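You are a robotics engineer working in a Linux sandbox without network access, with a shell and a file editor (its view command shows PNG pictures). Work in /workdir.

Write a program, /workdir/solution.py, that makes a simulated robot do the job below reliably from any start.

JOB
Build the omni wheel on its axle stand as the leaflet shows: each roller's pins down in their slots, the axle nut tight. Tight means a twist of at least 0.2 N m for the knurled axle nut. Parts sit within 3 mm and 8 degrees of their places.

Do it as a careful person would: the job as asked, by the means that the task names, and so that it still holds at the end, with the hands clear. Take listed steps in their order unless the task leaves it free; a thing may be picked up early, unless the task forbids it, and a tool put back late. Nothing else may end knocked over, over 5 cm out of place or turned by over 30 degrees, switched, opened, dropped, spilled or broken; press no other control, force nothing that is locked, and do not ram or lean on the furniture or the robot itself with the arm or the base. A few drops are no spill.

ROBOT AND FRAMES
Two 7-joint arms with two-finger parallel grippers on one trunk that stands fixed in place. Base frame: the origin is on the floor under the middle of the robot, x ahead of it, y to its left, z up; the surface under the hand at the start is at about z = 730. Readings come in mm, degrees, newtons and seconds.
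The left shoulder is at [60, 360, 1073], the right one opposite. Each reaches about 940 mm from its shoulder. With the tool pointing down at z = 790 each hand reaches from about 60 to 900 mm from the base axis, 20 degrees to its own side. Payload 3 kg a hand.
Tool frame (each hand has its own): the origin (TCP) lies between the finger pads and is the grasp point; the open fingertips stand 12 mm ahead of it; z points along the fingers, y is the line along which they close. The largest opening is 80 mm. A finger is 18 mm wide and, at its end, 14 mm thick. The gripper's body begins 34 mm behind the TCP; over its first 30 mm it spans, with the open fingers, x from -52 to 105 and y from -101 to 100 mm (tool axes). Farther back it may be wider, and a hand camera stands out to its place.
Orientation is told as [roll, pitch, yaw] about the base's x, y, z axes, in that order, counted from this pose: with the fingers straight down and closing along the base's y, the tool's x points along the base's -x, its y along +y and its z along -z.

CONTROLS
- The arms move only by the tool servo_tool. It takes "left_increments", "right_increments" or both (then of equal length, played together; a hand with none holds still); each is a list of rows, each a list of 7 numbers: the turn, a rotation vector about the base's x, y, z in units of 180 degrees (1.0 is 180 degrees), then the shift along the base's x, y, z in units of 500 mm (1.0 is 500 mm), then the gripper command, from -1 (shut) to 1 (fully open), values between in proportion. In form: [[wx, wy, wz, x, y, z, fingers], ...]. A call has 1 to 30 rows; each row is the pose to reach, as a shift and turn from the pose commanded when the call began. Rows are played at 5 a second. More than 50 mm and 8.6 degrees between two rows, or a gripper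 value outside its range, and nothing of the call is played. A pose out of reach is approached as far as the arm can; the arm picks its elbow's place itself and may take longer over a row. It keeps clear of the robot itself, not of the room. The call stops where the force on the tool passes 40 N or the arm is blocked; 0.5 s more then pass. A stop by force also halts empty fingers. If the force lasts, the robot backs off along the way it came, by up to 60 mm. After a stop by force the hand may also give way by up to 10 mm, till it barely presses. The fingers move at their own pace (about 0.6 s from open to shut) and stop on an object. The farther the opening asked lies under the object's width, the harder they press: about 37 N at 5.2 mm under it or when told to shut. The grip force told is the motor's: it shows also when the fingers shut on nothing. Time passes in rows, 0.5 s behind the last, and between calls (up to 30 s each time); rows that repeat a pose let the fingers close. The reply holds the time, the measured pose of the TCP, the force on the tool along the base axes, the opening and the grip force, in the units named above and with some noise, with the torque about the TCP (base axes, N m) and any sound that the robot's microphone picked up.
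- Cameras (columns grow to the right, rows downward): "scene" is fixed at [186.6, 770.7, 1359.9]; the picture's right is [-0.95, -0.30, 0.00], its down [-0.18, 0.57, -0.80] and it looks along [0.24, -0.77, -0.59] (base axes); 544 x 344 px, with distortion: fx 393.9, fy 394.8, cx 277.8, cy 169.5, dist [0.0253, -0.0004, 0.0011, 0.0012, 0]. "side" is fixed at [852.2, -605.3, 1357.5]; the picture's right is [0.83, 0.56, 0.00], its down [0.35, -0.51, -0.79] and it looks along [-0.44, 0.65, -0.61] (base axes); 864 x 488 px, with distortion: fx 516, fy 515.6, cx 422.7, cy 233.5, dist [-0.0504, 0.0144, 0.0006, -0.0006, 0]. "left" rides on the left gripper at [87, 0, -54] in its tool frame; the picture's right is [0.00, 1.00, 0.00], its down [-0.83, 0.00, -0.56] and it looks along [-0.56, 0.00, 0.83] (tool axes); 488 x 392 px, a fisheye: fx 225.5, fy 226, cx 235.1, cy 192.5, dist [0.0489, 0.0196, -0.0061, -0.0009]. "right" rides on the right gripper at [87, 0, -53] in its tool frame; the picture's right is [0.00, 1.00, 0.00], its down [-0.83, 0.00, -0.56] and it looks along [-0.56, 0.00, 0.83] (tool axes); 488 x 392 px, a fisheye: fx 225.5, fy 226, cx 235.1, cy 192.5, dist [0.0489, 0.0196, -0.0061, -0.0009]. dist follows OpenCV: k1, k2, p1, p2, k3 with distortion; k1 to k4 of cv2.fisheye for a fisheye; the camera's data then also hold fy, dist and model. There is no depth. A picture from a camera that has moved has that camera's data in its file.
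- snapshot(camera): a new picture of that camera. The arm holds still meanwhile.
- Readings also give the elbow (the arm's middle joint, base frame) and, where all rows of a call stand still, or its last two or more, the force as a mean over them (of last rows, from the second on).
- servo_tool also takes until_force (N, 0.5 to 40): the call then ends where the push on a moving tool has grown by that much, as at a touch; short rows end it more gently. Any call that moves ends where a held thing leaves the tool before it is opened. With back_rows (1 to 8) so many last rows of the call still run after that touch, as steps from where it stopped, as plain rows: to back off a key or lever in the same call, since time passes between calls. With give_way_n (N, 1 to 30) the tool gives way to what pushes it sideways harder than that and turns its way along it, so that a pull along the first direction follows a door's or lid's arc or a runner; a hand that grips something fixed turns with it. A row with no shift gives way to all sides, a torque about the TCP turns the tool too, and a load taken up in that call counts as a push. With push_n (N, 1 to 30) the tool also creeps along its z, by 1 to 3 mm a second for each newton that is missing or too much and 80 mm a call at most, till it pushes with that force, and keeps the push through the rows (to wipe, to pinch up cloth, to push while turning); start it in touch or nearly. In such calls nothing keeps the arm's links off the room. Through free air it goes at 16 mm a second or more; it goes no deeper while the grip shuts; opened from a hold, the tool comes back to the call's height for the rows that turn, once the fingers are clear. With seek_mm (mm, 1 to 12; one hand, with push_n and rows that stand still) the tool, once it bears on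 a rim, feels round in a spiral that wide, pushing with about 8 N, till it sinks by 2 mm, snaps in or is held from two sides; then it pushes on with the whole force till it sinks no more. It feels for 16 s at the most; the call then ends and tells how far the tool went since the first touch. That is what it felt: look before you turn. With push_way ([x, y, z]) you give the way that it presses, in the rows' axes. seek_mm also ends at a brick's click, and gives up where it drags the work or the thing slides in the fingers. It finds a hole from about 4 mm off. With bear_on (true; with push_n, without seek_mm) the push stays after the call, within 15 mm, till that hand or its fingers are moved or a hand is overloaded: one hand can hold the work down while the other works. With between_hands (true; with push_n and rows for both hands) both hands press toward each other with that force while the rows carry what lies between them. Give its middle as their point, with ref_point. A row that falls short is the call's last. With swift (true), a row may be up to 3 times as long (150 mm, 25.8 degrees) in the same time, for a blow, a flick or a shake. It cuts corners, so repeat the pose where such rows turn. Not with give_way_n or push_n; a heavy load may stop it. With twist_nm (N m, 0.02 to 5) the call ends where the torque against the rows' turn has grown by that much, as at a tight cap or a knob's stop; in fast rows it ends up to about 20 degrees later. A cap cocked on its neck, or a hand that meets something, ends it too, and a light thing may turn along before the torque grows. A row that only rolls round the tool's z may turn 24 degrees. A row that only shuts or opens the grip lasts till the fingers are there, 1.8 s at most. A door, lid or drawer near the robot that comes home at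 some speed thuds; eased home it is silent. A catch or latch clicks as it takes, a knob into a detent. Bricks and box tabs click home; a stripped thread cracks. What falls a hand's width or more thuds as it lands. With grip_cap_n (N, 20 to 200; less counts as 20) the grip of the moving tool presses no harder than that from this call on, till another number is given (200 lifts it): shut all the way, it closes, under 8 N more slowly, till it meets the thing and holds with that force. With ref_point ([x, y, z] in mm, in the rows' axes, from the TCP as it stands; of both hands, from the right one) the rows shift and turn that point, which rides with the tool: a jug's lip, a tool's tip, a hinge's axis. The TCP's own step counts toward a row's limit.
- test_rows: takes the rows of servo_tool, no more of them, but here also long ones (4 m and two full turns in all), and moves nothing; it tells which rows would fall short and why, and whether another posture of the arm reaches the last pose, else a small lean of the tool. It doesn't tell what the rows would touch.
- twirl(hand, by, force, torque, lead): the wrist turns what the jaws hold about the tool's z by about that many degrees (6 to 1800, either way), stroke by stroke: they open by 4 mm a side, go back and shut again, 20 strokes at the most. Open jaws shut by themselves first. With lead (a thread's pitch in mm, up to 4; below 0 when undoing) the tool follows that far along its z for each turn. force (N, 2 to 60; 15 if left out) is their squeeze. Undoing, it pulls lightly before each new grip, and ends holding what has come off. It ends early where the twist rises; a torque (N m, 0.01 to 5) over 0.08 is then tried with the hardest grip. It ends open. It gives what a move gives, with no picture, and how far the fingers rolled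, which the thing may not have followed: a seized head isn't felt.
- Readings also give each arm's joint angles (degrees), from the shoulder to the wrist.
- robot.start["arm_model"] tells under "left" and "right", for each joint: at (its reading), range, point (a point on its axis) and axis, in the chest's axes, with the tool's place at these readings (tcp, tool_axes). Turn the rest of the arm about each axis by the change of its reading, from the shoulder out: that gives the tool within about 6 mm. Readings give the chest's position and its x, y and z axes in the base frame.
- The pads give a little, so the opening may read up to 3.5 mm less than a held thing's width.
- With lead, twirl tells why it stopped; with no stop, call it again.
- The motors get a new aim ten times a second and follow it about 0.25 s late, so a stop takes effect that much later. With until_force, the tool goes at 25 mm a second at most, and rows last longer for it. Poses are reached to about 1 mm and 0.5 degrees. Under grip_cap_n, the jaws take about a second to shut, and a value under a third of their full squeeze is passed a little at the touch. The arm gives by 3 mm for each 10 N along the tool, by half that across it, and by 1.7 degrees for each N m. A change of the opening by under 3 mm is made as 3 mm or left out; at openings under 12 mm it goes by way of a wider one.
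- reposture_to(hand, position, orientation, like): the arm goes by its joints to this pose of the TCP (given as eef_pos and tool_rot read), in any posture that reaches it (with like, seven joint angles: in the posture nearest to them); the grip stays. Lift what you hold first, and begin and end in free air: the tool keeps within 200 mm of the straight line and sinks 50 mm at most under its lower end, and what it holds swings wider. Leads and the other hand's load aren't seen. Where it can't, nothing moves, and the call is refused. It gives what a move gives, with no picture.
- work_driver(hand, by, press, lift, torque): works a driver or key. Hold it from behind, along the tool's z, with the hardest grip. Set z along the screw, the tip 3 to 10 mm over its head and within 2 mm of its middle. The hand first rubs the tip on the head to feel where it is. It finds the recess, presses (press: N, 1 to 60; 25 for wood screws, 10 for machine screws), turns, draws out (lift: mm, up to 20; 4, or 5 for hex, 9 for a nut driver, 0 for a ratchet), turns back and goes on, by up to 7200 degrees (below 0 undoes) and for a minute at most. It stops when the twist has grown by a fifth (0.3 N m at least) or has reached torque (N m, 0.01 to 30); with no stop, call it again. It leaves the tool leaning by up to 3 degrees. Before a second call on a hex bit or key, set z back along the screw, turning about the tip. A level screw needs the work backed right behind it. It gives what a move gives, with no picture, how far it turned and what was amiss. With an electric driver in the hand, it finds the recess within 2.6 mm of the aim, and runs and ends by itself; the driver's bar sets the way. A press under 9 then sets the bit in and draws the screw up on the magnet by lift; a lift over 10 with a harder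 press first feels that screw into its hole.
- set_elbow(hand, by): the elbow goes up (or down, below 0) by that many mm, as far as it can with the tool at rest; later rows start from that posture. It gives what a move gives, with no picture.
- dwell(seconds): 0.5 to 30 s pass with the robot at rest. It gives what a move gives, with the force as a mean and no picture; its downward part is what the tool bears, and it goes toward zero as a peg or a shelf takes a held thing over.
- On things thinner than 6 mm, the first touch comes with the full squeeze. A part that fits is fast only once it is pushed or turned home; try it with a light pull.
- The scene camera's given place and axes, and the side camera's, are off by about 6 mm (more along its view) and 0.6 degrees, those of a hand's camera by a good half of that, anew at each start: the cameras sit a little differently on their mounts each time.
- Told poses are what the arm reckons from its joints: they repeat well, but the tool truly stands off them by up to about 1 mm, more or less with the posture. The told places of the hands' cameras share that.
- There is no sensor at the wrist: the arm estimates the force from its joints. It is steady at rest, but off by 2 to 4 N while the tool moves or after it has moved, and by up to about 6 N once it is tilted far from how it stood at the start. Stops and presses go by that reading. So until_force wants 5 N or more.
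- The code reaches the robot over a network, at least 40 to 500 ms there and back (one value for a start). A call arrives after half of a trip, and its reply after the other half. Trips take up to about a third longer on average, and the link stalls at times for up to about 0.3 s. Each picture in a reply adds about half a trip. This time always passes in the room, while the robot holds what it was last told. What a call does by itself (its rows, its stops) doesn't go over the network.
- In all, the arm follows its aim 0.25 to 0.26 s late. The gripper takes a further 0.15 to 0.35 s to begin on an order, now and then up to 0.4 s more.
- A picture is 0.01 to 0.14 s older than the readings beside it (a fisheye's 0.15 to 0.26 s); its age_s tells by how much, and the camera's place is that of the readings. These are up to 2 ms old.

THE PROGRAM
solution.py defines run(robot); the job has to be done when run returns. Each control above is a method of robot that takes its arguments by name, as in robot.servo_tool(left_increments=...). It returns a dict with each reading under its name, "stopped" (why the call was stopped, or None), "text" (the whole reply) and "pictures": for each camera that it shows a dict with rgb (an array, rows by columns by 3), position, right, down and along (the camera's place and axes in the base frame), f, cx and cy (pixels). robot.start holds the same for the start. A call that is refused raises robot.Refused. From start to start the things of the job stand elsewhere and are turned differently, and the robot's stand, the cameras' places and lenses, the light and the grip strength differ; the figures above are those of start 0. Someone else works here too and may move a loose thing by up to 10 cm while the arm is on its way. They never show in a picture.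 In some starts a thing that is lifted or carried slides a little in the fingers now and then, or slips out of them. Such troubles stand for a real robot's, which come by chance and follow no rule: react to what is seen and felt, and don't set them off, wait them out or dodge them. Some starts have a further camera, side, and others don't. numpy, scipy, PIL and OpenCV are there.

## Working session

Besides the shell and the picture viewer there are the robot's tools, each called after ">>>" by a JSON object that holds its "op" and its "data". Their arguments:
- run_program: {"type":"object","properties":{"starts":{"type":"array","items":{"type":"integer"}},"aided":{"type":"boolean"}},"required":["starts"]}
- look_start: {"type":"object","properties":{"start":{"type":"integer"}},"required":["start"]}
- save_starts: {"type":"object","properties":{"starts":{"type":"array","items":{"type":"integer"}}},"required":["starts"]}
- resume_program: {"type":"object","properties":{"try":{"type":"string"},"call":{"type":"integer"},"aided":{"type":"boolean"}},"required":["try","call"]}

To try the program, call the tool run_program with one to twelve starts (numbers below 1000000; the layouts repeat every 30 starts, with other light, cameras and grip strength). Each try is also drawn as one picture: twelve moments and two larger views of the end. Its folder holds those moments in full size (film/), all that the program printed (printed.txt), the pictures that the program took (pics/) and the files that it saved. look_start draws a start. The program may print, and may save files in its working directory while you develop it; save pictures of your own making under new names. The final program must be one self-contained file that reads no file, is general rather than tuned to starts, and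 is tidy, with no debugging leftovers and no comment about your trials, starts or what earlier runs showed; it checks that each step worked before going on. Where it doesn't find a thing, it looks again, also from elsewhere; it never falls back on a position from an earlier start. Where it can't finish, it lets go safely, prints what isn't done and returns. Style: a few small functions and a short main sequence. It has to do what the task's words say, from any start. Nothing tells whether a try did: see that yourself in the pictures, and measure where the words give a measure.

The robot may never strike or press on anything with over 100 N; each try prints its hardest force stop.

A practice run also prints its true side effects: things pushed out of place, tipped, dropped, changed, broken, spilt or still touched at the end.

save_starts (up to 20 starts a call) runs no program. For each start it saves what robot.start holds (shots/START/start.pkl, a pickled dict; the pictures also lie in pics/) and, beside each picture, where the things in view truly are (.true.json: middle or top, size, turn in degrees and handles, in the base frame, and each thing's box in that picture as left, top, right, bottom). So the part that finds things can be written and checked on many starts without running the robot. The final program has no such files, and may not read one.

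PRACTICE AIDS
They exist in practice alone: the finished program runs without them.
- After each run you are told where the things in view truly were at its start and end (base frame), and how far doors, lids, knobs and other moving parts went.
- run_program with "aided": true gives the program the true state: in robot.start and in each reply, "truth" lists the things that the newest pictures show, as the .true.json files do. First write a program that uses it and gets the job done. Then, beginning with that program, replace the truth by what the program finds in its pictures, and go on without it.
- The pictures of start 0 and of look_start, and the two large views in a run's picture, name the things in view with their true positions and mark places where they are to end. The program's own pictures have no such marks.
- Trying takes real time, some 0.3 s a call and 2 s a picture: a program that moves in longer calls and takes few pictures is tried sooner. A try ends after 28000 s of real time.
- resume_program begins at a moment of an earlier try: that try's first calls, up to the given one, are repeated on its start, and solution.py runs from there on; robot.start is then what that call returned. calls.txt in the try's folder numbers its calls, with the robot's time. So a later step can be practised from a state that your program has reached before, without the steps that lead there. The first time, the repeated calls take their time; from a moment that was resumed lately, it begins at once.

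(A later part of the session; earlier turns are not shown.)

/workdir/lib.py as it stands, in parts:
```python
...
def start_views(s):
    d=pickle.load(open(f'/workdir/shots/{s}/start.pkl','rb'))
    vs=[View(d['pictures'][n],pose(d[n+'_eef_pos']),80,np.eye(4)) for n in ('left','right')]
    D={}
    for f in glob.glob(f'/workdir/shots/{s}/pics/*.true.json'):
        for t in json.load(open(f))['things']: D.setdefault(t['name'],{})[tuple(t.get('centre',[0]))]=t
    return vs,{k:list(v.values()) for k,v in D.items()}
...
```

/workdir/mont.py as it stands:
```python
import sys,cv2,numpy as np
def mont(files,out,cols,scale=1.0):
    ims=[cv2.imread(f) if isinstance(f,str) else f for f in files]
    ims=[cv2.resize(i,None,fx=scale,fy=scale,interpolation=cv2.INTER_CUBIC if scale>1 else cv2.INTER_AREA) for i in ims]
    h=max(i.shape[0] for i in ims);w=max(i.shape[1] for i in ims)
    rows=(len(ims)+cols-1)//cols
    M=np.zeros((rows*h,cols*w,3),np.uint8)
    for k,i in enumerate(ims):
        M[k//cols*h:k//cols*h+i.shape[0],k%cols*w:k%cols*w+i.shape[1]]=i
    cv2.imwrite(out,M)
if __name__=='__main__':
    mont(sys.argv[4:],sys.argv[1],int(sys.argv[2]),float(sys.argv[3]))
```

```bash
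cd /workdir && cat src/c_view.py src/d_search.py src/e_arm.py src/x_log.py
```

```text
# ---------------------------------------------------------------- measuring in pictures

class View:
    """A picture of a hand's camera, with the hand's pose and opening at that moment."""

    def __init__(self, picture, hand, gap, mount):
        self.picture, self.hand, self.gap, self.mount = picture, hand, gap, mount
        self.rgb = cv2.GaussianBlur(picture["rgb"].astype(np.float32), (0, 0), 0.6)
        self.told = np.eye(4)
        self.told[:3] = np.array([picture[k] for k in ("right", "down", "along", "position")]).T

    def camera(self):
        return self.told @ self.mount

    def project(self, points, camera=None):
        """Pixels of points in the base frame, by the fisheye model."""
        q = carry(inv(self.camera() if camera is None else camera), points)
        p, r = self.picture, np.hypot(q[..., 0], q[..., 1]) + 1e-9
        a = np.arctan2(r, q[..., 2])
        scale = a * np.polyval([*p["dist"][::-1], 1], np.minimum(a * a, 2)) / r
        return np.stack([p["f"] * q[..., 0] * scale + p["cx"], p["fy"] * q[..., 1] * scale + p["cy"]], -1)

    def shows(self, points):
        """Which points lie in the picture and aren't hidden by the hand."""
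        camera, pixels = self.camera(), self.project(points)
        shown = ((pixels > 4) & (pixels < np.array(self.rgb.shape[1::-1]) - 5)).all(-1)
        shown &= unit(points - camera[:3, 3]) @ camera[:3, 2] > 0.52
        eye = carry(inv(self.hand), camera[:3, 3])
        rays = carry(inv(self.hand), points) - eye
        for x in (-9.5, -3, 3, 9.5):
            share = (x - eye[0]) / np.maximum(rays[..., 0], 1e-6)
            y, z = abs(eye[1] + share * rays[..., 1]) - self.gap / 2, eye[2] + share * rays[..., 2]
            finger = (z > -TIP - 1) & (y > -1) & (y < 15 + np.maximum(0, z - 3))
            shown &= ~((share < 1) & (finger | (z > 24)))
        return shown

    def sample(self, pixels):
        return cv2.remap(self.rgb, pixels.astype(np.float32), None, cv2.INTER_CUBIC)

    def match(self, shape, T, reach, screens=()):
        """For each visible edge point: the point, its normal, the picture's edge near it, and its strength."""
        eye = self.camera()[:3, 3]
        points, ways = shape.edges(carry(inv(T), eye))
        shown = self.shows(carry(T, points))
        for other, place in screens:
            shown &= ~other.hides(carry(inv(place) @ T, points), carry(inv(place), eye))
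        points, ways = points[shown], ways[shown]
        pixels = self.project(carry(T, points))
        along = unit(self.project(carry(T, points + 0.1 * ways)) - pixels)
        normals = along[:, ::-1] * (1, -1)
        if not len(points):
            return points, normals, pixels, np.zeros(0)
        steps = np.arange(-reach - 1, reach + 1.1, 0.5)
        line = pixels[:, None] + normals[:, None] * steps[:, None]
        left, middle, right = (self.sample(line + side * along[:, None]) for side in (-1, 0, 1))
        mean = (left + middle + right) / 3
        slope = norm(mean[:, 2:] - mean[:, :-2], axis=2)
        before, at, after = slope[:, :-2], slope[:, 1:-1], slope[:, 2:]
        strength = ((at > before) & (at >= after)) * np.maximum(0, at - norm(right - left, axis=2)[:, 2:-2] / 2)
        places = steps[2:-2] + 0.25 * (before - after) / np.minimum(before - 2 * at + after, -1e-6)
        best = np.arange(len(points)), (strength * np.exp(-1.5 * (steps[2:-2] / reach) ** 2)).argmax(1)
        return points, normals, pixels + np.clip(places[best], -reach, reach)[:, None] * normals, strength[best]


def agreement(views, shape, T, screens=()):
    """The share of the model's visible edges that the pictures show in their place."""
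    hits = []
    for view in views:
        points, _, found, strength = view.match(shape, T, 2.5, screens)
        hits += list((norm(view.project(carry(T, points)) - found, axis=1) < 0.9) * np.clip(strength / 3 - 0.5, 0, 1))
    return float(np.sum(hits) / max(len(hits), 25))


def fit(views, shape, start, spread, reaches=(7, 5, 3, 2, 2), screens=(), calibrate=False):
    """The pose near start at which the shape's edges lie on the pictures' edges.

    spread tells how far the pose may be off (three shifts, three turns). With calibrate, the
    camera's seat on the hand is corrected along with it.
    """
    T, mount = start, views[0].mount
    n = 12 if calibrate else 6
    prior = 1 / np.r_[spread, 4, 4, 4, 0.5, 0.5, 0.5][:n] ** 2

    def misfit(step):
        step = np.r_[step, np.zeros(12 - n)]
        place, seat = nudged(T, step[:3], step[3:6]), nudged(mount, step[6:9], step[9:])
        return np.concatenate([((view.project(carry(place, points), view.told @ seat) - found) * normals).sum(1)
                               for view, (points, normals, found, _) in zip(views, matches)])

    for reach in reaches:
        matches = [view.match(shape, T, reach, screens) for view in views]
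        trust = np.clip((np.concatenate([m[3] for m in matches]) - 2) / 12, 0, 1) * (2 / reach) ** 2
        step, error = np.zeros(n), misfit(np.zeros(n))
        J = np.array([misfit(1e-3 * way) - error for way in np.eye(n)]).T / 1e-3
        drift = np.r_[between(start, T), between(np.eye(4), mount)][:n]
        for width in np.geomspace(reach, reach / 3, 6):
            weight = trust / (1 + ((error + J @ step) / width) ** 2) ** 2
            step = -np.linalg.solve(J.T @ (J * weight[:, None]) + np.diag(prior), J.T @ (weight * error) + prior * drift)
        T = nudged(T, step[:3], step[3:6])
        if calibrate:
            mount[:] = nudged(mount, step[6:9], step[9:])
    return T


# ---------------------------------------------------------------- finding things

def grid(middle, half, cell):
    x, y = np.meshgrid(*(np.arange(m - h, m + h, cell) for m, h in zip(middle, half)), indexing="ij")
    return np.stack([x, y, np.full(x.shape, middle[2])], -1)


def flattened(views, points):
    """The pictures laid onto a level grid: their tints, and their edge directions as doubled angles."""
    tints, edges, total = 0, 0, 1e-3
    for view in views:
        flat = np.log(np.maximum(view.sample(view.project(points)), 0) + 8)
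        doubled = ((cv2.Sobel(flat, -1, 0, 1) + 1j * cv2.Sobel(flat, -1, 1, 0)) ** 2).sum(-1)
        weight = view.shows(points) * unit(view.camera()[:3, 3] - points)[..., 2] ** 4
        tints = tints + weight[..., None] * (flat[..., [0, 2]] - flat[..., [1]])
        edges = edges + weight * doubled / (abs(doubled) + 0.3)
        total = total + weight
    return tints / total[..., None], edges / total


def template(outlines, yaw, cell):
    """Turned outlines on a grid: the area within them, and their normals as doubled angles."""
    half = int(norm(np.vstack(outlines), axis=1).max() / cell) + 3
    rings = [ring @ pose(yaw=yaw)[:2, :2].T / cell + half for ring in outlines]
    area, rim = np.zeros((2 * half + 1,) * 2), np.zeros((2 * half + 1,) * 2, complex)
    cv2.fillPoly(area, [np.int32(16 * ring[:, ::-1]) for ring in rings], 1, shift=4)
    for ring in rings:
        sides = np.roll(ring, 1, 0) - ring
        doubled = -(sides @ (1, 1j)) ** 2 / norm(sides, axis=1)
        n = int(2 * norm(sides, axis=1).max()) + 1
        spots = ring + sides * (np.arange(n)[:, None, None] + 0.5) / n
        np.add.at(rim, tuple(spots.round().astype(int).T), doubled[:, None] / n)
    return area / area.sum(), ndimage.gaussian_filter(rim / abs(rim).sum(), 0.6)


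def sightings(views, part, points, yaws=None):
    """The level poses on a grid at which the part's outline and colour show, the likeliest first."""
    cell = points[1, 0, 0] - points[0, 0, 0]
    yaws = np.arange(0, part.period, max(1, part.period / 18)) if yaws is None else yaws
    tints, edges = flattened(views, points)
    off_colour = np.clip(norm(cv2.blur(tints, (3, 3)) - part.tint, axis=-1) - 0.1 - 0.3 * norm(part.tint), 0, 1)
    scores = []
    for yaw in yaws:
        area, rim = template(part.outlines, yaw, cell)
        pairs = (edges.real, rim.real), (edges.imag, rim.imag), (off_colour, -area)
        scores.append(sum(cv2.filter2D(layer, -1, kernel, borderType=cv2.BORDER_REPLICATE) for layer, kernel in pairs))
    score, turn = np.max(scores, 0), np.argmax(scores, 0)
    peaks = map(tuple, np.argwhere((score == ndimage.maximum_filter(score, int(30 / cell))) & (score > 0.1)))
    return [(pose(points[peak], yaws[turn[peak]]),score[peak]) for peak in sorted(peaks, key=lambda peak: -score[peak])]


# ---------------------------------------------------------------- the arms

class Arm:
    """One arm: `aim` is its commanded pose, `at` its measured one."""

    def __init__(self, robot, name):
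        self.robot, self.name, self.side = robot, name, 1 if name == "left" else -1
        self.mount, self.calibrated = np.eye(4), False
        self.read(robot.start)
        self.aim, self.opening = self.at, min(self.gap, 80)

    def read(self, reply):
        roll, pitch, yaw = reply[self.name + "_tool_rot"]
        self.at = pose(reply[self.name + "_eef_pos"], yaw, pitch, roll)
        self.gap, self.force = reply[self.name + "_finger_gap"], np.array(reply[self.name + "_ft_force"])

    def outward(self, T):
        """From the shoulder to the wrist, seen from above."""
        return T[:2, 3] + 200 * T[:2, 2] - (60, 360 * self.side)

    def angles(self, T):
        """Yaw, pitch and roll, the yaw counted as the wrist can turn."""
        roll, pitch, yaw = Rotation.from_matrix(T[:3, :3]).as_euler("xyz", degrees=True)
        return np.array([self.mid_yaw(T) + wrap(yaw - self.mid_yaw(T)), pitch, roll])

    def mid_yaw(self, T):
        return heading(self.outward(T)) - 45 * self.side

    def reaches(self, T):
        return 280 < norm(self.outward(T)) < REACH and abs(self.angles(T)[0] - self.mid_yaw(T)) < 145

    def play(self, poses, **options):
        """One call of the servo; tells why it was stopped."""
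        steps = [between(self.aim, T) for T in poses]
        rows = [np.r_[step[3:] / 180, step[:3] / 500, self.opening / 40 - 1].tolist() for step in steps]
        reply = self.robot.servo_tool(**{self.name + "_increments": rows}, **options)
        self.read(reply)
        self.aim = self.at if reply["stopped"] else poses[-1]
        return reply["stopped"]

    def move(self, *goals, speed=180.0, **options):
        """Goes straight from goal to goal at speed (mm/s); tells whether nothing stopped it."""
        marks, poses = [np.r_[T[:3, 3], self.angles(T)] for T in (self.aim, *goals)], []
        for a, b in zip(marks, marks[1:]):
            n = int(max(norm((b - a)[:3]) * 5 / speed, abs(b - a)[3:].sum() / 8)) + 1
            poses += [pose(v[:3], *v[3:]) for v in np.linspace(a, b, n + 1)[1:]]
            poses.append(poses[-1])
        return not any(self.play(poses[k:k + 22], **options) for k in range(0, len(poses), 22))

    def travel(self, T):
        """Goes up, across over everything on the board, and down to T."""
        start, end = (raised(P, max(0, CLEAR - P[2, 3])) for P in (self.aim, T))
        return self.move(start, end, T)

    def fingers(self, opening):
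        self.opening = opening
        return not self.play([self.aim] * 2)

    def look(self):
        picture = self.robot.snapshot(camera=self.name)["pictures"][self.name]
        return View(picture, self.at, self.gap, self.mount)



import pickle,sys
LOG=[]
def S(T):
    e=Rotation.from_matrix(T[:3,:3]).as_euler('xyz',degrees=True)
    return f"[{T[0,3]:.1f} {T[1,3]:.1f} {T[2,3]:.1f} | r{e[0]:.1f} p{e[1]:.1f} y{e[2]:.1f}]"
def _look(self,tag=''):
    r=self.robot.snapshot(camera=self.name); self.truth=r.get('truth')
    LOG.append(dict(tag=tag or sys._getframe(1).f_code.co_name,pic=r['pictures'][self.name],hand=self.at,gap=self.gap,mount=self.mount,truth=self.truth))
    v=View(r["pictures"][self.name], self.at, self.gap, self.mount);v.n=len(LOG)-1
    return v
Arm.look=_look
_run=run
def run(robot):
    try: _run(robot)
    finally: pickle.dump(LOG,open('views.pkl','wb'))
```

```bash
cd /workdir && cat exp.py; echo -------; cat exp_stack.py; echo ------; cat lib.py; echo -----; cat show.py
```

```text
def run(robot):
    L=Arm(robot,'left');R=Arm(robot,'right');arms=[L,R]
    R.move(pose((300,-560,1050)));W={}
    def upd(A):
        for t in A.truth:
            if t['name']!='rubber roller': W[t['name']]=t
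    rs={}
    for y in (320,140,-40,-220):
        L.travel(pose((540,y,1010),0,20));L.look('survey');upd(L)
        for t in L.truth:
            if t['name']=='rubber roller': rs[tuple(t['centre'])]=t
    A=L
    def use(c):
        nonlocal A
        if not A.reaches(pose(c)@pose((30,0,0))):
            A.travel(pose((300,560*A.side,1050)));A=R if A is L else L
    def see(name,c,h,ys,off):
        use(c)
        for y in ys:
            A.travel(pose((*c[:2],742),y)@pose((off,0,h)));A.look(name);upd(A)
    c=np.mean(list(rs),0);see('racks',c,130,[0],60)
    see('roller',sorted(rs)[1],50,[-90*A.side],20)
    see('nut',W['knurled axle nut']['centre'],60,[-30,40],30)
    see('stand',W['axle stand']['centre'],110,[-45,0,45],15)
    see('double',W['double carrier']['centre'],100,[0],45)
-------
def truth(robot):
    D={}
    for cam in ('scene','side'):
        for t in robot.snapshot(camera=cam)['truth']:
            D.setdefault(t['name'],{})[tuple(t['centre'])]=t
    return {k:list(v.values()) for k,v in D.items()}
def at(t,z=742): return pose((*t['centre'][:2],z),t['yaw'])
def main(robot):
    L=Arm(robot,'left');R=Arm(robot,'right')
    R.move(pose((300,-560,1050)))
    W=truth(robot)
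    T=at(W['roller carrier'][0]);over(L,pose(T[:3,3]),900);vs=[]
    T=at(truth(robot)['roller carrier'][0])
    for y,h in((-130,50),(-50,90),(30,45)):
        L.move(pose(T[:3,3],y)@pose((35,0,h+14)),hold=1);vs.append(L.look('cal'))
    T=fit(vs,CARRIER,T,FLAT,(9,7,5,3,2,2),calibrate=True);print(S(T),between(np.eye(4),L.mount).round(2),agreement(vs,CARRIER,T))
    St=at(W['axle stand'][0]);over(L,pose(St[:3,3]));vs=[]
    St=at(truth(robot)['axle stand'][0])
    for y in(-60,-15,20):
        L.move(pose(St[:3,3],y)@pose((10,0,104)),hold=1);vs.append(L.look('stand'))
    St=fit(vs,STAND,St,FLAT);print(S(St),agreement(vs,STAND,St))
    over(L,pose(T[:3,3]))
    plate(L,CARRIER,T,St,0,14,9,22)
    C=measure(L,CARRIER,raised(St,22),0,85)
    rs=sorted(W['rubber roller'],key=lambda t:t['centre'][0]);print(len(rs))
    for k in range(4):
        roller(L,rs[k]['centre'],wrap(rs[k]['yaw']+90,180),C,13.9,90*k)
    T=at(W['double carrier'][0]);over(L,pose(T[:3,3]));T=measure(L,DOUBLE,T,0,65)
    St=raised(C,-22)
    plate(L,DOUBLE,T,St,45,20.8,10,35.9)
    C=measure(L,DOUBLE,raised(St,35.9),0,75,off=20)
    for k in range(4):
        roller(L,rs[k+4]['centre'],wrap(rs[k]['yaw']+90,180),C,20.8,45+90*k)
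    T=at(W['spoked cover'][0]);over(L,pose(T[:3,3]));T=measure(L,COVER,T,0,65)
    plate(L,COVER,T,St,45,15.8,7.5,56.7)
    C=measure(L,COVER,raised(St,56.7),0,60,off=20)
------
import glob,json,pickle,os
for f in sorted(glob.glob('/workdir/src/[a-w]_*.py')): exec(compile(open(f).read(),f,'exec'))
def S(T):
    e=Rotation.from_matrix(T[:3,:3]).as_euler('xyz',degrees=True)
    return f"[{T[0,3]:.1f} {T[1,3]:.1f} {T[2,3]:.1f} | r{e[0]:.1f} p{e[1]:.1f} y{e[2]:.1f}]"
def SA(T):
    return f"[{T[0,3]:.1f} {T[1,3]:.1f} {T[2,3]:.1f} | tilt {tilt(T):.1f} head {heading(T[:3,2]):.1f}]"
def start_views(s):
    d=pickle.load(open(f'/workdir/shots/{s}/start.pkl','rb'))
    vs=[View(d['pictures'][n],pose(d[n+'_eef_pos']),80,np.eye(4)) for n in ('left','right')]
    D={}
    for f in glob.glob(f'/workdir/shots/{s}/pics/*.true.json'):
        for t in json.load(open(f))['things']: D.setdefault(t['name'],{})[tuple(t.get('centre',[0]))]=t
    return vs,{k:list(v.values()) for k,v in D.items()}
def load(run):
    D=pickle.load(open(glob.glob(f'/workdir/runs/{run}/views.pkl')[0],'rb'));vs=[]
    for i,d in enumerate(D):
        v=View(d['pic'],d['hand'],d['gap'],d['mount']);v.tag,v.truth,v.n=d['tag'],d['truth'],i;vs.append(v)
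    return vs
def truths(vs):
    D={}
    for v in vs:
        for t in v.truth or []: D.setdefault(t['name'],{})[tuple(np.round(np.array(t.get('centre',[0]))/4))]=t
    return {k:list(v.values()) for k,v in D.items()}
SET=[30, 35, 38, 41, 42, 44, 45, 48, 49, 54, 32, 39]
def draw(v,items,centre,size=(200,150),sc=3):
    p=np.round(v.project(np.array(centre,float))).astype(int);o=p-np.array(size)//2
    im=cv2.warpAffine(v.picture['rgb'][...,::-1].copy(),np.array([[sc,0,-o[0]*sc],[0,sc,-o[1]*sc]],float),(int(size[0]*sc),int(size[1]*sc)),flags=cv2.INTER_CUBIC)
    im=(255*(im/255.)**.7).astype(np.uint8)
    for k,(sh,T) in enumerate(items):
        pts=v.match(sh,T,2,[x for j,x in enumerate(items) if j!=k])[0]
        for q in (v.project(carry(T,pts))-o)*sc: cv2.circle(im,tuple(np.int32(q*4)),3,[(0,255,0),(255,0,255),(0,0,255)][min(k,2)],-1,shift=2)
    return im
-----
import sys,pickle,cv2
from mont import mont
run=sys.argv[1];import glob
D=pickle.load(open(glob.glob(f'runs/{run}_*/views.pkl')[0],'rb'))
if len(sys.argv)<3: print(' '.join(f"{i}:{d['tag']}" for i,d in enumerate(D)));sys.exit()
idx=eval(sys.argv[2]);y0,y1,x0,x1=eval(sys.argv[3]) if len(sys.argv)>3 else (0,392,0,488);sc=float(sys.argv[4]) if len(sys.argv)>4 else 1
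ims=[]
for i in idx:
    im=cv2.resize(D[i]['pic']['rgb'][y0:y1,x0:x1,::-1],None,fx=sc,fy=sc,interpolation=cv2.INTER_CUBIC);cv2.putText(im,f"{i} {D[i]['tag']}",(4,16),0,.55,(0,255,255),1);ims.append(im)
mont(ims,'v/a.jpg',min(len(ims),max(1,int(1960//ims[0].shape[1]))))
```

```bash
cd /workdir && cat old/x_util.py; echo ------; cat old/x_arm.py; echo -----; cat t8.py; echo; echo ----; cat t7.py; echo ----; cat tab.py; cat mont.py
```

```text
FLAT=(5,5,2,1,1,10)
FREE=(5,5,5,10,10,10)
def settle(A,T,tol=.3,n=4):
    for k in range(n):
        e=between(A.at,T)
        if norm(e[:2])<tol: break
        A.move(nudged(A.aim,(.7*e[0],.7*e[1],0)))
    print('   settle',k,between(T,A.at).round(2))
def inhand(A,shape,G,spread=(3,1,3,3,3,3),tag=''):
    v=A.look('held '+tag);T=fit([v],shape,A.at@G,spread)
    print('  held',S(inv(A.at)@T) if shape is not ROLLER else SA(inv(A.at)@T),round(agreement([v],shape,T),2),'gap',A.gap)
    return inv(A.at)@T
def measure(A,shape,T,yaw,h,spread=FLAT,off=35):
    A.move(pose(T[:3,3],yaw)@pose((off,0,h)),hold=1);v=A.look('m');T=fit([v],shape,T,spread)
    print('  seen',S(T) if shape is not ROLLER else SA(T),round(agreement([v],shape,T),2));return T
def yaw_of(T): return heading(T[:3,0])
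def over(A,T,z=880):
    A.move(raised(A.aim,z-A.aim[2,3]));A.move(raised(T,z-T[2,3]))
def plate(A,shape,T,stand,notch,top,depth,seat,width=31):
    y=wrap(yaw_of(T)+notch,90);H=pose(T[:3,3]+(0,0,top-depth+TIP),y)
    A.opening=42;A.move(raised(H,depth+12));A.move(raised(H,depth+3),40);settle(A,raised(H,depth+3),.5)
    A.move(raised(A.aim,-depth-3),15,until_force=11);print(A.st());A.fingers(0);print('grip',A.st())
    G=inv(A.at)@T;A.move(raised(A.aim,30),60);G=inhand(A,shape,G)
    ys=yaw_of(stand)+90*round((yaw_of(T)-y-yaw_of(stand))/90)
    goal=lambda z: pose(stand[:3,3]+(0,0,z),ys)@inv(G)
    over(A,goal(100),goal(100)[2,3]);G=inhand(A,shape,G);A.move(goal(89),40);settle(A,goal(89),.5)
    A.move(raised(A.aim,-28),12,until_force=11);print(A.st())
    z=max(goal(seat)[2,3],stand[2,3]+86-32)
    A.move(raised(A.aim,z-A.aim[2,3]),15,until_force=11);print(A.st());A.look('down')
    A.fingers(38);print('open',A.st());A.move(raised(A.aim,860-A.aim[2,3]),80)
def roller(A,c,ry,C,top,k):
    T=pose(c,ry,90);over(A,pose(c,ry-90),860);A.opening=60
    T=measure(A,ROLLER,T,ry-90,35,(3,3,2,2,2,3),20)
    H=pose((*T[:2,3],753+3.9+TIP),heading(T[:3,2])-90);A.opening=39
    A.move(raised(H,10));A.move(raised(H,0),12);print('at',A.st());
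    A.fingers(0);print('grip',A.st());G=inv(A.at)@T;A.move(raised(A.aim,30),40);G=inhand(A,ROLLER,G)
    P=C@pose(yaw=k)@pose((39.5,0,top-3));y=wrap(yaw_of(P)+45,180)-45
    H=pose(P[:3,3]+(0,0,3+TIP),y);over(A,H,865);A.move(raised(H,25));G=inhand(A,ROLLER,G)
    H=H@pose((-G[0,3],-G[1,3],0));A.move(raised(H,12),30);settle(A,raised(H,12));
    A.move(raised(A.aim,-12.5),12);print('down',between(H,A.at).round(1),A.st());A.fingers(38);print('open',A.st())
    A.move(raised(A.aim,20),40);v=A.look('after');T=fit([v],ROLLER,P@pose(roll=90),FREE,screens=[(CARRIER if top<15 else DOUBLE,C)]);print('roller',SA(inv(P)@T),A.tr('rubber roller',P),S(P))
------
import pickle
LOG=[]
def S(T):
    e=Rotation.from_matrix(T[:3,:3]).as_euler('xyz',degrees=True)
    return f"[{T[0,3]:.2f} {T[1,3]:.2f} {T[2,3]:.2f} | r{e[0]:.1f} p{e[1]:.1f} y{e[2]:.1f}]"
def SA(T):
    return f"[{T[0,3]:.2f} {T[1,3]:.2f} {T[2,3]:.2f} | tilt {tilt(T):.1f} head {heading(T[:3,2]):.1f}]"
class Arm:
    def __init__(self, robot, name):
        self.robot, self.name = robot, name
        self.side = 1 if name == "left" else -1
        self.shoulder = np.array([60,360.*self.side])
        self.mount = np.eye(4)
        self.read(robot.start)
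        self.aim, self.opening = self.at, self.gap
    def read(self, reply):
        self.reply=reply
        roll, pitch, yaw = reply[self.name + "_tool_rot"]
        self.at = pose(reply[self.name + "_eef_pos"], yaw, pitch, roll)
        self.gap = reply[self.name + "_finger_gap"]
        self.force = np.array(reply[self.name + "_ft_force"])
    def st(self): return f"{S(self.at)} err {between(self.aim,self.at).round(1)} F {self.force} Tz {self.reply[self.name+'_torque'][2]} gap {self.gap} gf {self.reply[self.name+'_grasp_force']} t {self.reply['time_s']}"+self.extra()
    def extra(self):
        return ' '.join(' !'+l for l in self.reply['text'].split('\n') if not l.startswith(('left_','right_','time_s','chest','stop')) and 'joints allow' not in l)
    def angles(self, T):
        roll, pitch, yaw = Rotation.from_matrix(T[:3, :3]).as_euler("xyz", degrees=True)
        middle = heading(T[:2, 3] - self.shoulder) - 45 * self.side
        return np.array([middle + wrap(yaw - middle), pitch, roll])
    def play(self, poses, **options):
        rows = []
        for T in poses:
            step = between(self.aim, T)
            rows.append([float(v) for v in (*step[3:] / 180, *step[:3] / 500, min(self.opening / 40 - 1,1))])
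        reply = self.robot.servo_tool(**{self.name + "_increments": rows}, **options)
        self.read(reply)
        self.aim = poses[-1]
        if reply["stopped"] or norm(between(self.aim,self.at)[:3])>8 or 'push_n' in options:
            print('   STOP',str(reply['stopped'])[:90],self.st())
            self.aim=self.at
        return reply["stopped"]
    def move(self, T, speed=200.0, hold=0, **options):
        a, b = np.r_[self.aim[:3, 3], self.angles(self.aim)], np.r_[T[:3, 3], self.angles(T)]
        n = int(max(norm((b - a)[:3]) * 5 / speed, norm((b - a)[3:]) / 7.5)) + 1
        poses = [pose(v[:3], *v[3:]) for v in np.linspace(a, b, n + 1)[1:]] + [T] * hold
        for k in range(0, len(poses), 23):
            stopped = self.play(poses[k:k + 23], **options)
            if stopped: return stopped
    def fingers(self, opening, **options):
        self.opening = opening
        self.play([self.aim] * 2, **options)
    def look(self,tag=''):
        r=self.robot.snapshot(camera=self.name); self.truth=r.get('truth')
        LOG.append(dict(tag=tag,pic=r['pictures'][self.name],hand=self.at,gap=self.gap,mount=self.mount,truth=self.truth))
        return View(r["pictures"][self.name], self.at, self.gap, self.mount)
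    def tr(self,name,near=None):
        return [(t['centre'],t['yaw'],t['tilt']) for t in self.truth or [] if t['name']==name and (near is None or norm(np.array(t['centre'][:2])-near[:2,3])<25)]
def run(robot):
    try: main(robot)
    finally: pickle.dump(LOG,open('views.pkl','wb'))
-----
from lib import *
from mont import mont
FLAT=(6,6,1.5,.7,.7,10);ims=[];data=[]
for s,p in ((30,180),(38,0),(42,0),(35,0),(45,68),(54,0)):
    vs=load(f'019_start{s}')
    st=[v for v in vs if v.tag=='stand'];W=truths(st[-1:])['axle stand'][0]
    fit(st,STAND,pose((*W['centre'][:2],742),W['yaw']),FLAT,(9,7,5,3,2,2),calibrate=True)
    v=[v for v in vs if v.tag=='nut'];W=truths(v)['knurled axle nut'][0]
    T=fit(v,NUT,pose(W['centre'],-90,p),(6,6,6,3,3,3),(10,7,5,3,2,2));print(s,SA(T),agreement(v,NUT,T));data.append((v,T))
    ims+=[draw(x,[(NUT,T)],T[:3,3],(64,64),5) for x in v]
mont(ims,'v/a.jpg',6)
def nut(R,rb,hb,rt,rbt): return Shape(profile=[(0,-7.5),(rb,-7.5),(rb,hb),(R,hb),(R,7.5),(0,7.5)],lines=[((*a,z),(*b,z)) for z,r in ((-7.5,rbt),(7.5,rt)) for a,b in zip(circle(r,40),np.roll(circle(r,40),1,0))])
p=[12.8,8,-2.5,4,4]
def sc(p):
    R=nut(*p);return np.mean([agreement(v,R,fit(v,R,T,(6,6,5,2,2,10),(3,2))) for v,T in data])
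for i in range(5):
    ds=np.array([-.6,-.3,0,.3,.6]);r=[sc([x+d*(j==i) for j,x in enumerate(p)]) for d in ds];p[i]+=ds[np.argmax(r)];print(i,np.round(r,3),np.round(p,2))

----
from lib import *
import time
FLAT=(6,6,1.5,.7,.7,10)
def go(s,v,W):
    t=time.time();T0=sightings(v,NUT,grid((*W['centre'][:2],750),(60,60),1.5))[0][0]
    R=[];ray=unit(sum(unit(x.camera()[:3,3]-T0[:3,3]) for x in v))
    for o in [(0,0),(0,180)]+[(y,p) for y in range(0,360,45) for p in (40,90,140)]:
      for dz in (-2,-10):
        T=fit(v,NUT,pose(T0[:3,3]+ray/ray[2]*dz,*o),(6,6,6,30,30,30),(10,7,5,3,2,2));R.append((agreement(v,NUT,T),T))
    R.sort(key=lambda x:-x[0]);b=R[0][1];same=[r for r in R if r[1][:3,2]@b[:3,2]>.95];oth=[r for r in R if r[1][:3,2]@b[:3,2]<=.95];fl=[r for r in R if r[1][:3,2]@b[:3,2]<=-.5]
    print(s,W['tilt'],'->',(b[:3,3]-W['centre']).round(1),f'tilt {tilt(b):.0f} h {heading(b[:,2]):.0f} ag {R[0][0]:.2f} x{len(same)}; next {oth[0][0]:.2f} tilt {tilt(oth[0][1]):.0f} flipped {fl[0][0]:.2f} {time.time()-t:.1f}s')
for s in SET:
    vs=load(f'019_start{s}')
    st=[v for v in vs if v.tag=='stand'];W=truths(st[-1:])['axle stand'][0]
    fit(st,STAND,pose((*W['centre'][:2],742),W['yaw']),FLAT,(9,7,5,3,2,2),calibrate=True)
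    v=[v for v in vs if v.tag=='nut'];W=truths(v)['knurled axle nut'][0];go(s,v,W)
D=pickle.load(open('runs/008_start0/views.pkl','rb'));W=dict(centre=[506,-353,737],tilt=180)
for d in D:
    pic=d['pic'];H=np.eye(4);H[:3,3]=d['p'];H[:3,:3]=d['R'].as_matrix() if hasattr(d['R'],'as_matrix') else d['R']
    v=View(pic,H,80,np.eye(4));e=v.camera()[:3,3]-W['centre']
    if norm(e)<200: print(d['name'],norm(e).round(),np.degrees(np.arccos(unit(e)[2])).round(),end=' ');go(0,[v],W)
----
import json,glob,pickle
for s in range(30):
    T={}
    for f in glob.glob(f'shots/{s}/pics/*.true.json'):
        for t in json.load(open(f))['things']:
            T[(t['name'],tuple(t.get('centre',[0])))]=t
    d=pickle.load(open(f'shots/{s}/start.pkl','rb'))
    print('== start',s,d['left_eef_pos'],d['right_eef_pos'],list(d['pictures'])[3:], d['pictures']['left']['f'],d['pictures']['left']['rgb'].shape)
    rs=[]
    I=lambda v:[int(x) for x in v]
    o=[]
    for (n,c),t in sorted(T.items()):
        if 'size' not in t: o.append(str({k:v for k,v in t.items() if k!='box'})); continue
        if n=='rubber roller': rs.append((I(t['centre']),t['yaw'],t['tilt'])); sz=t['size']
        else: o.append(f"{n[:14]} {I(t['centre'])} {I(t['size']) if s<3 or n not in ('axle stand','double carrier','roller carrier','spoked cover','knurled axle nut','omni wheel leaflet','blue project board') or I(t['size']) not in ([84,84,86],[640,320,26],[97,97,21],[26,26,15],[420,193,265],[92,92,14],[97,97,16]) else ''} y{t['yaw']:.0f} t{t['tilt']}")
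    print('  ','; '.join(o))
    print('   rollers',len(rs),sz,rs[0],rs[-1])
import sys,cv2,numpy as np
def mont(files,out,cols,scale=1.0):
    ims=[cv2.imread(f) if isinstance(f,str) else f for f in files]
    ims=[cv2.resize(i,None,fx=scale,fy=scale,interpolation=cv2.INTER_CUBIC if scale>1 else cv2.INTER_AREA) for i in ims]
    h=max(i.shape[0] for i in ims);w=max(i.shape[1] for i in ims)
    rows=(len(ims)+cols-1)//cols
    M=np.zeros((rows*h,cols*w,3),np.uint8)
    for k,i in enumerate(ims):
        M[k//cols*h:k//cols*h+i.shape[0],k%cols*w:k%cols*w+i.shape[1]]=i
    cv2.imwrite(out,M)
if __name__=='__main__':
    mont(sys.argv[4:],sys.argv[1],int(sys.argv[2]),float(sys.argv[3]))
```

View /workdir/start0/pics/000_side.png

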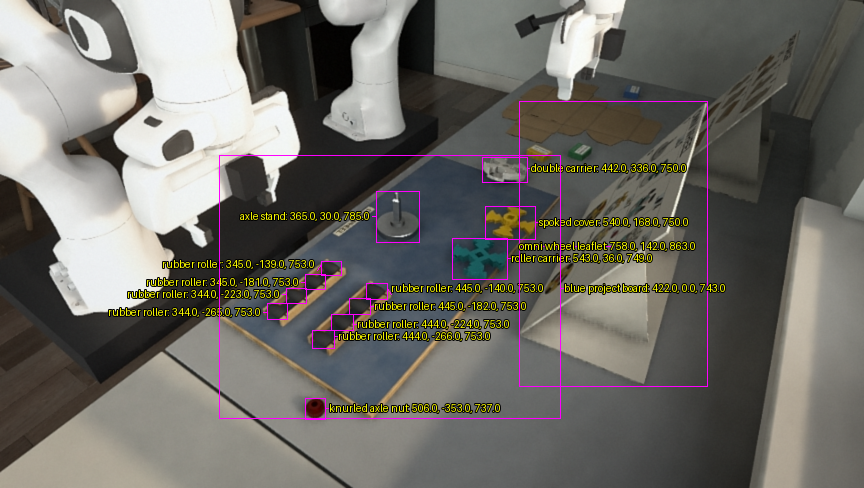

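View /workdir/start0/pics/000_left.png

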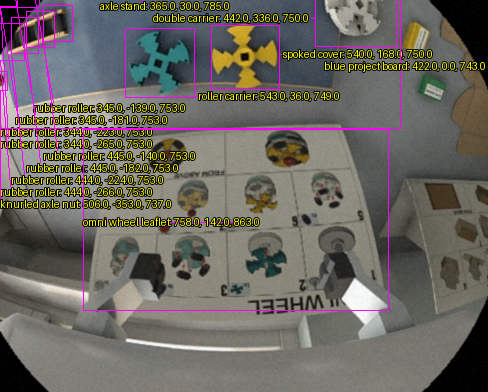

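```bash
cd /workdir && cat > tab2.py <<'E'
from lib import *
for s in range(30):
    vs,W=start_views(s)
    g=lambda n:(W[n][0] if n in W else None)
    o=[]
    for n,a in (('blue project board','B'),('axle stand','S'),('roller carrier','C'),('double carrier','D'),('spoked cover','V'),('knurled axle nut','N'),('omni wheel leaflet','L')):
        t=g(n)
        o.append(f"{a} {t['centre'][0]:.0f},{t['centre'][1]:.0f}"+(f" t{t['tilt']:.0f}" if t['tilt']>1 else '') if t else f'{a} -')
    r=np.array([t['centre'] for t in W.get('rubber roller',[])])
    print(s,' '.join(o),'R',r.min(0)[:2].astype(int) if len(r) else '',r.max(0)[:2].astype(int) if len(r) else '')
print(set(n for s in range(30) for n in start_views(s)[1]))
E
python3 tab2.py
```

```text
0 B 422,0 S 365,30 C 543,36 D 442,336 t11 V 540,168 N 506,-353 t180 L 758,142 R [ 344 -266] [ 445 -139]
1 B 594,9 S 466,-21 C 496,293 D 670,296 V 697,138 N 606,-350 L 913,-61 R [ 517 -257] [ 618 -131]
2 B - S 343,326 C 491,197 D 478,400 V 610,298 N 635,181 L 791,221 R [ 402 -178] [503 -52]
3 B 433,89 S 286,54 C 344,184 D 418,431 t10 V 564,146 N 422,18 L 778,73 R [ 351 -177] [454 -49]
4 B 521,48 S 583,54 C 431,87 D 577,358 V 442,322 N 492,-122 L 867,138 R [ 440 -219] [543 -90]
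5 B 522,16 S 653,-169 C 390,-43 D 578,294 V 581,116 N 680,-46 L 874,100 R [ 448 -251] [ 549 -124]
6 B 524,-24 S 437,3 C 383,133 D 620,236 V 475,275 N 437,-111 L 849,-51 R [ 453 -293] [ 557 -164]
7 B 527,107 S 493,64 C 520,220 D 600,418 V 647,212 N 604,122 L 822,56 R [ 445 -160] [548 -31]
8 B 502,83 S 599,26 C 443,246 D 411,404 t14 V 611,272 N 400,22 L 833,116 R [ 432 -186] [536 -56]
9 B 490,82 S 614,275 C 490,352 D 584,89 V 384,209 N 337,-10 L - R [ 411 -184] [513 -57]
10 B 425,51 S 384,-12 C 282,104 D 428,333 V 563,72 N 471,141 L 771,125 R [ 357 -219] [462 -88]
11 B 470,121 S 589,-125 C 470,272 D 460,418 V 605,197 N 299,241 t90 L 813,180 R [ 390 -146] [493 -18]
12 B 466,20 S 498,15 C 360,51 D 373,242 V 541,209 N 646,68 L 831,54 R [ 393 -248] [ 494 -121]
13 B 569,65 S 511,99 C 704,67 D 464,242 V 709,264 N 426,0 L - R [ 489 -202] [591 -74]
14 B 565,-28 S 694,-138 C 417,141 D 530,318 t10 V 689,181 N 643,-386 L - R [ 492 -295] [ 594 -168]
15 B 572,-62 S 712,-270 C 654,-52 D 652,140 V 488,-41 N 536,-389 t68 L - R [ 493 -328] [ 595 -201]
16 B 483,138 S 408,133 C 348,253 D 516,386 V 580,180 N 399,-235 L 817,81 R [ 390 -129] [498   3]
17 B 485,72 S 545,86 C 378,183 D 461,407 t11 V 524,228 N 635,-64 L 800,109 R [ 407 -194] [508 -67]
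18 B 576,104 S 560,52 C 603,395 D 694,109 V 443,290 N 406,142 t31 L 912,150 R [ 499 -163] [600 -36]
19 B 441,89 S 340,67 C 297,269 D 377,417 t13 V 565,-10 N 273,-60 t23 L 762,24 R [ 368 -178] [470 -51]
20 B 427,140 S 294,102 C 363,253 D 519,306 V 503,152 N 500,-117 L 708,131 R [ 349 -126] [451   1]
21 B 431,89 S 460,81 C 327,75 D 363,408 V 396,225 N 578,139 L 742,156 R [ 355 -177] [455 -51]
22 B 430,53 S 421,23 C 292,51 D 356,297 V 530,165 N 358,159 L 738,110 R [ 361 -217] [466 -86]
23 B 427,99 S 359,42 C 355,236 D 557,210 V 511,65 N 344,145 L 760,210 R [ 345 -168] [448 -39]
24 B 418,20 S 266,-27 C 540,245 D 417,365 t10 V 554,-42 N 377,244 L 735,17 R [ 343 -247] [ 444 -120]
25 B 518,3 S 390,-25 C 583,-31 D 544,329 t13 V 642,160 N 653,-133 L 872,-63 R [ 444 -264] [ 545 -137]
26 B 584,78 S 600,51 C 470,230 D 546,419 t10 V 651,286 N 474,-4 L 891,136 R [ 507 -189] [608 -62]
27 B 427,-62 S 562,-2 C 301,50 D 482,210 V 295,-87 N 553,-250 L 775,-57 R [ 342 -329] [ 447 -199]
28 B 427,49 S 396,-6 C 326,156 D 467,391 t10 V 539,133 N 266,-159 L 756,193 R [ 346 -218] [449 -89]
29 B 574,165 S 511,156 C 646,165 D 530,461 V 677,426 N 429,45 L - R [ 493 -102] [596  26]
{'red plug', 'spoked cover', 'roller carrier', 'blue project board', 'axle stand', 'rubber roller', 'servo horn pack', 'brown mailer right inner wall', 'knurled axle nut', 'boxed gyro board', 'omni wheel leaflet', 'double carrier'}
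```

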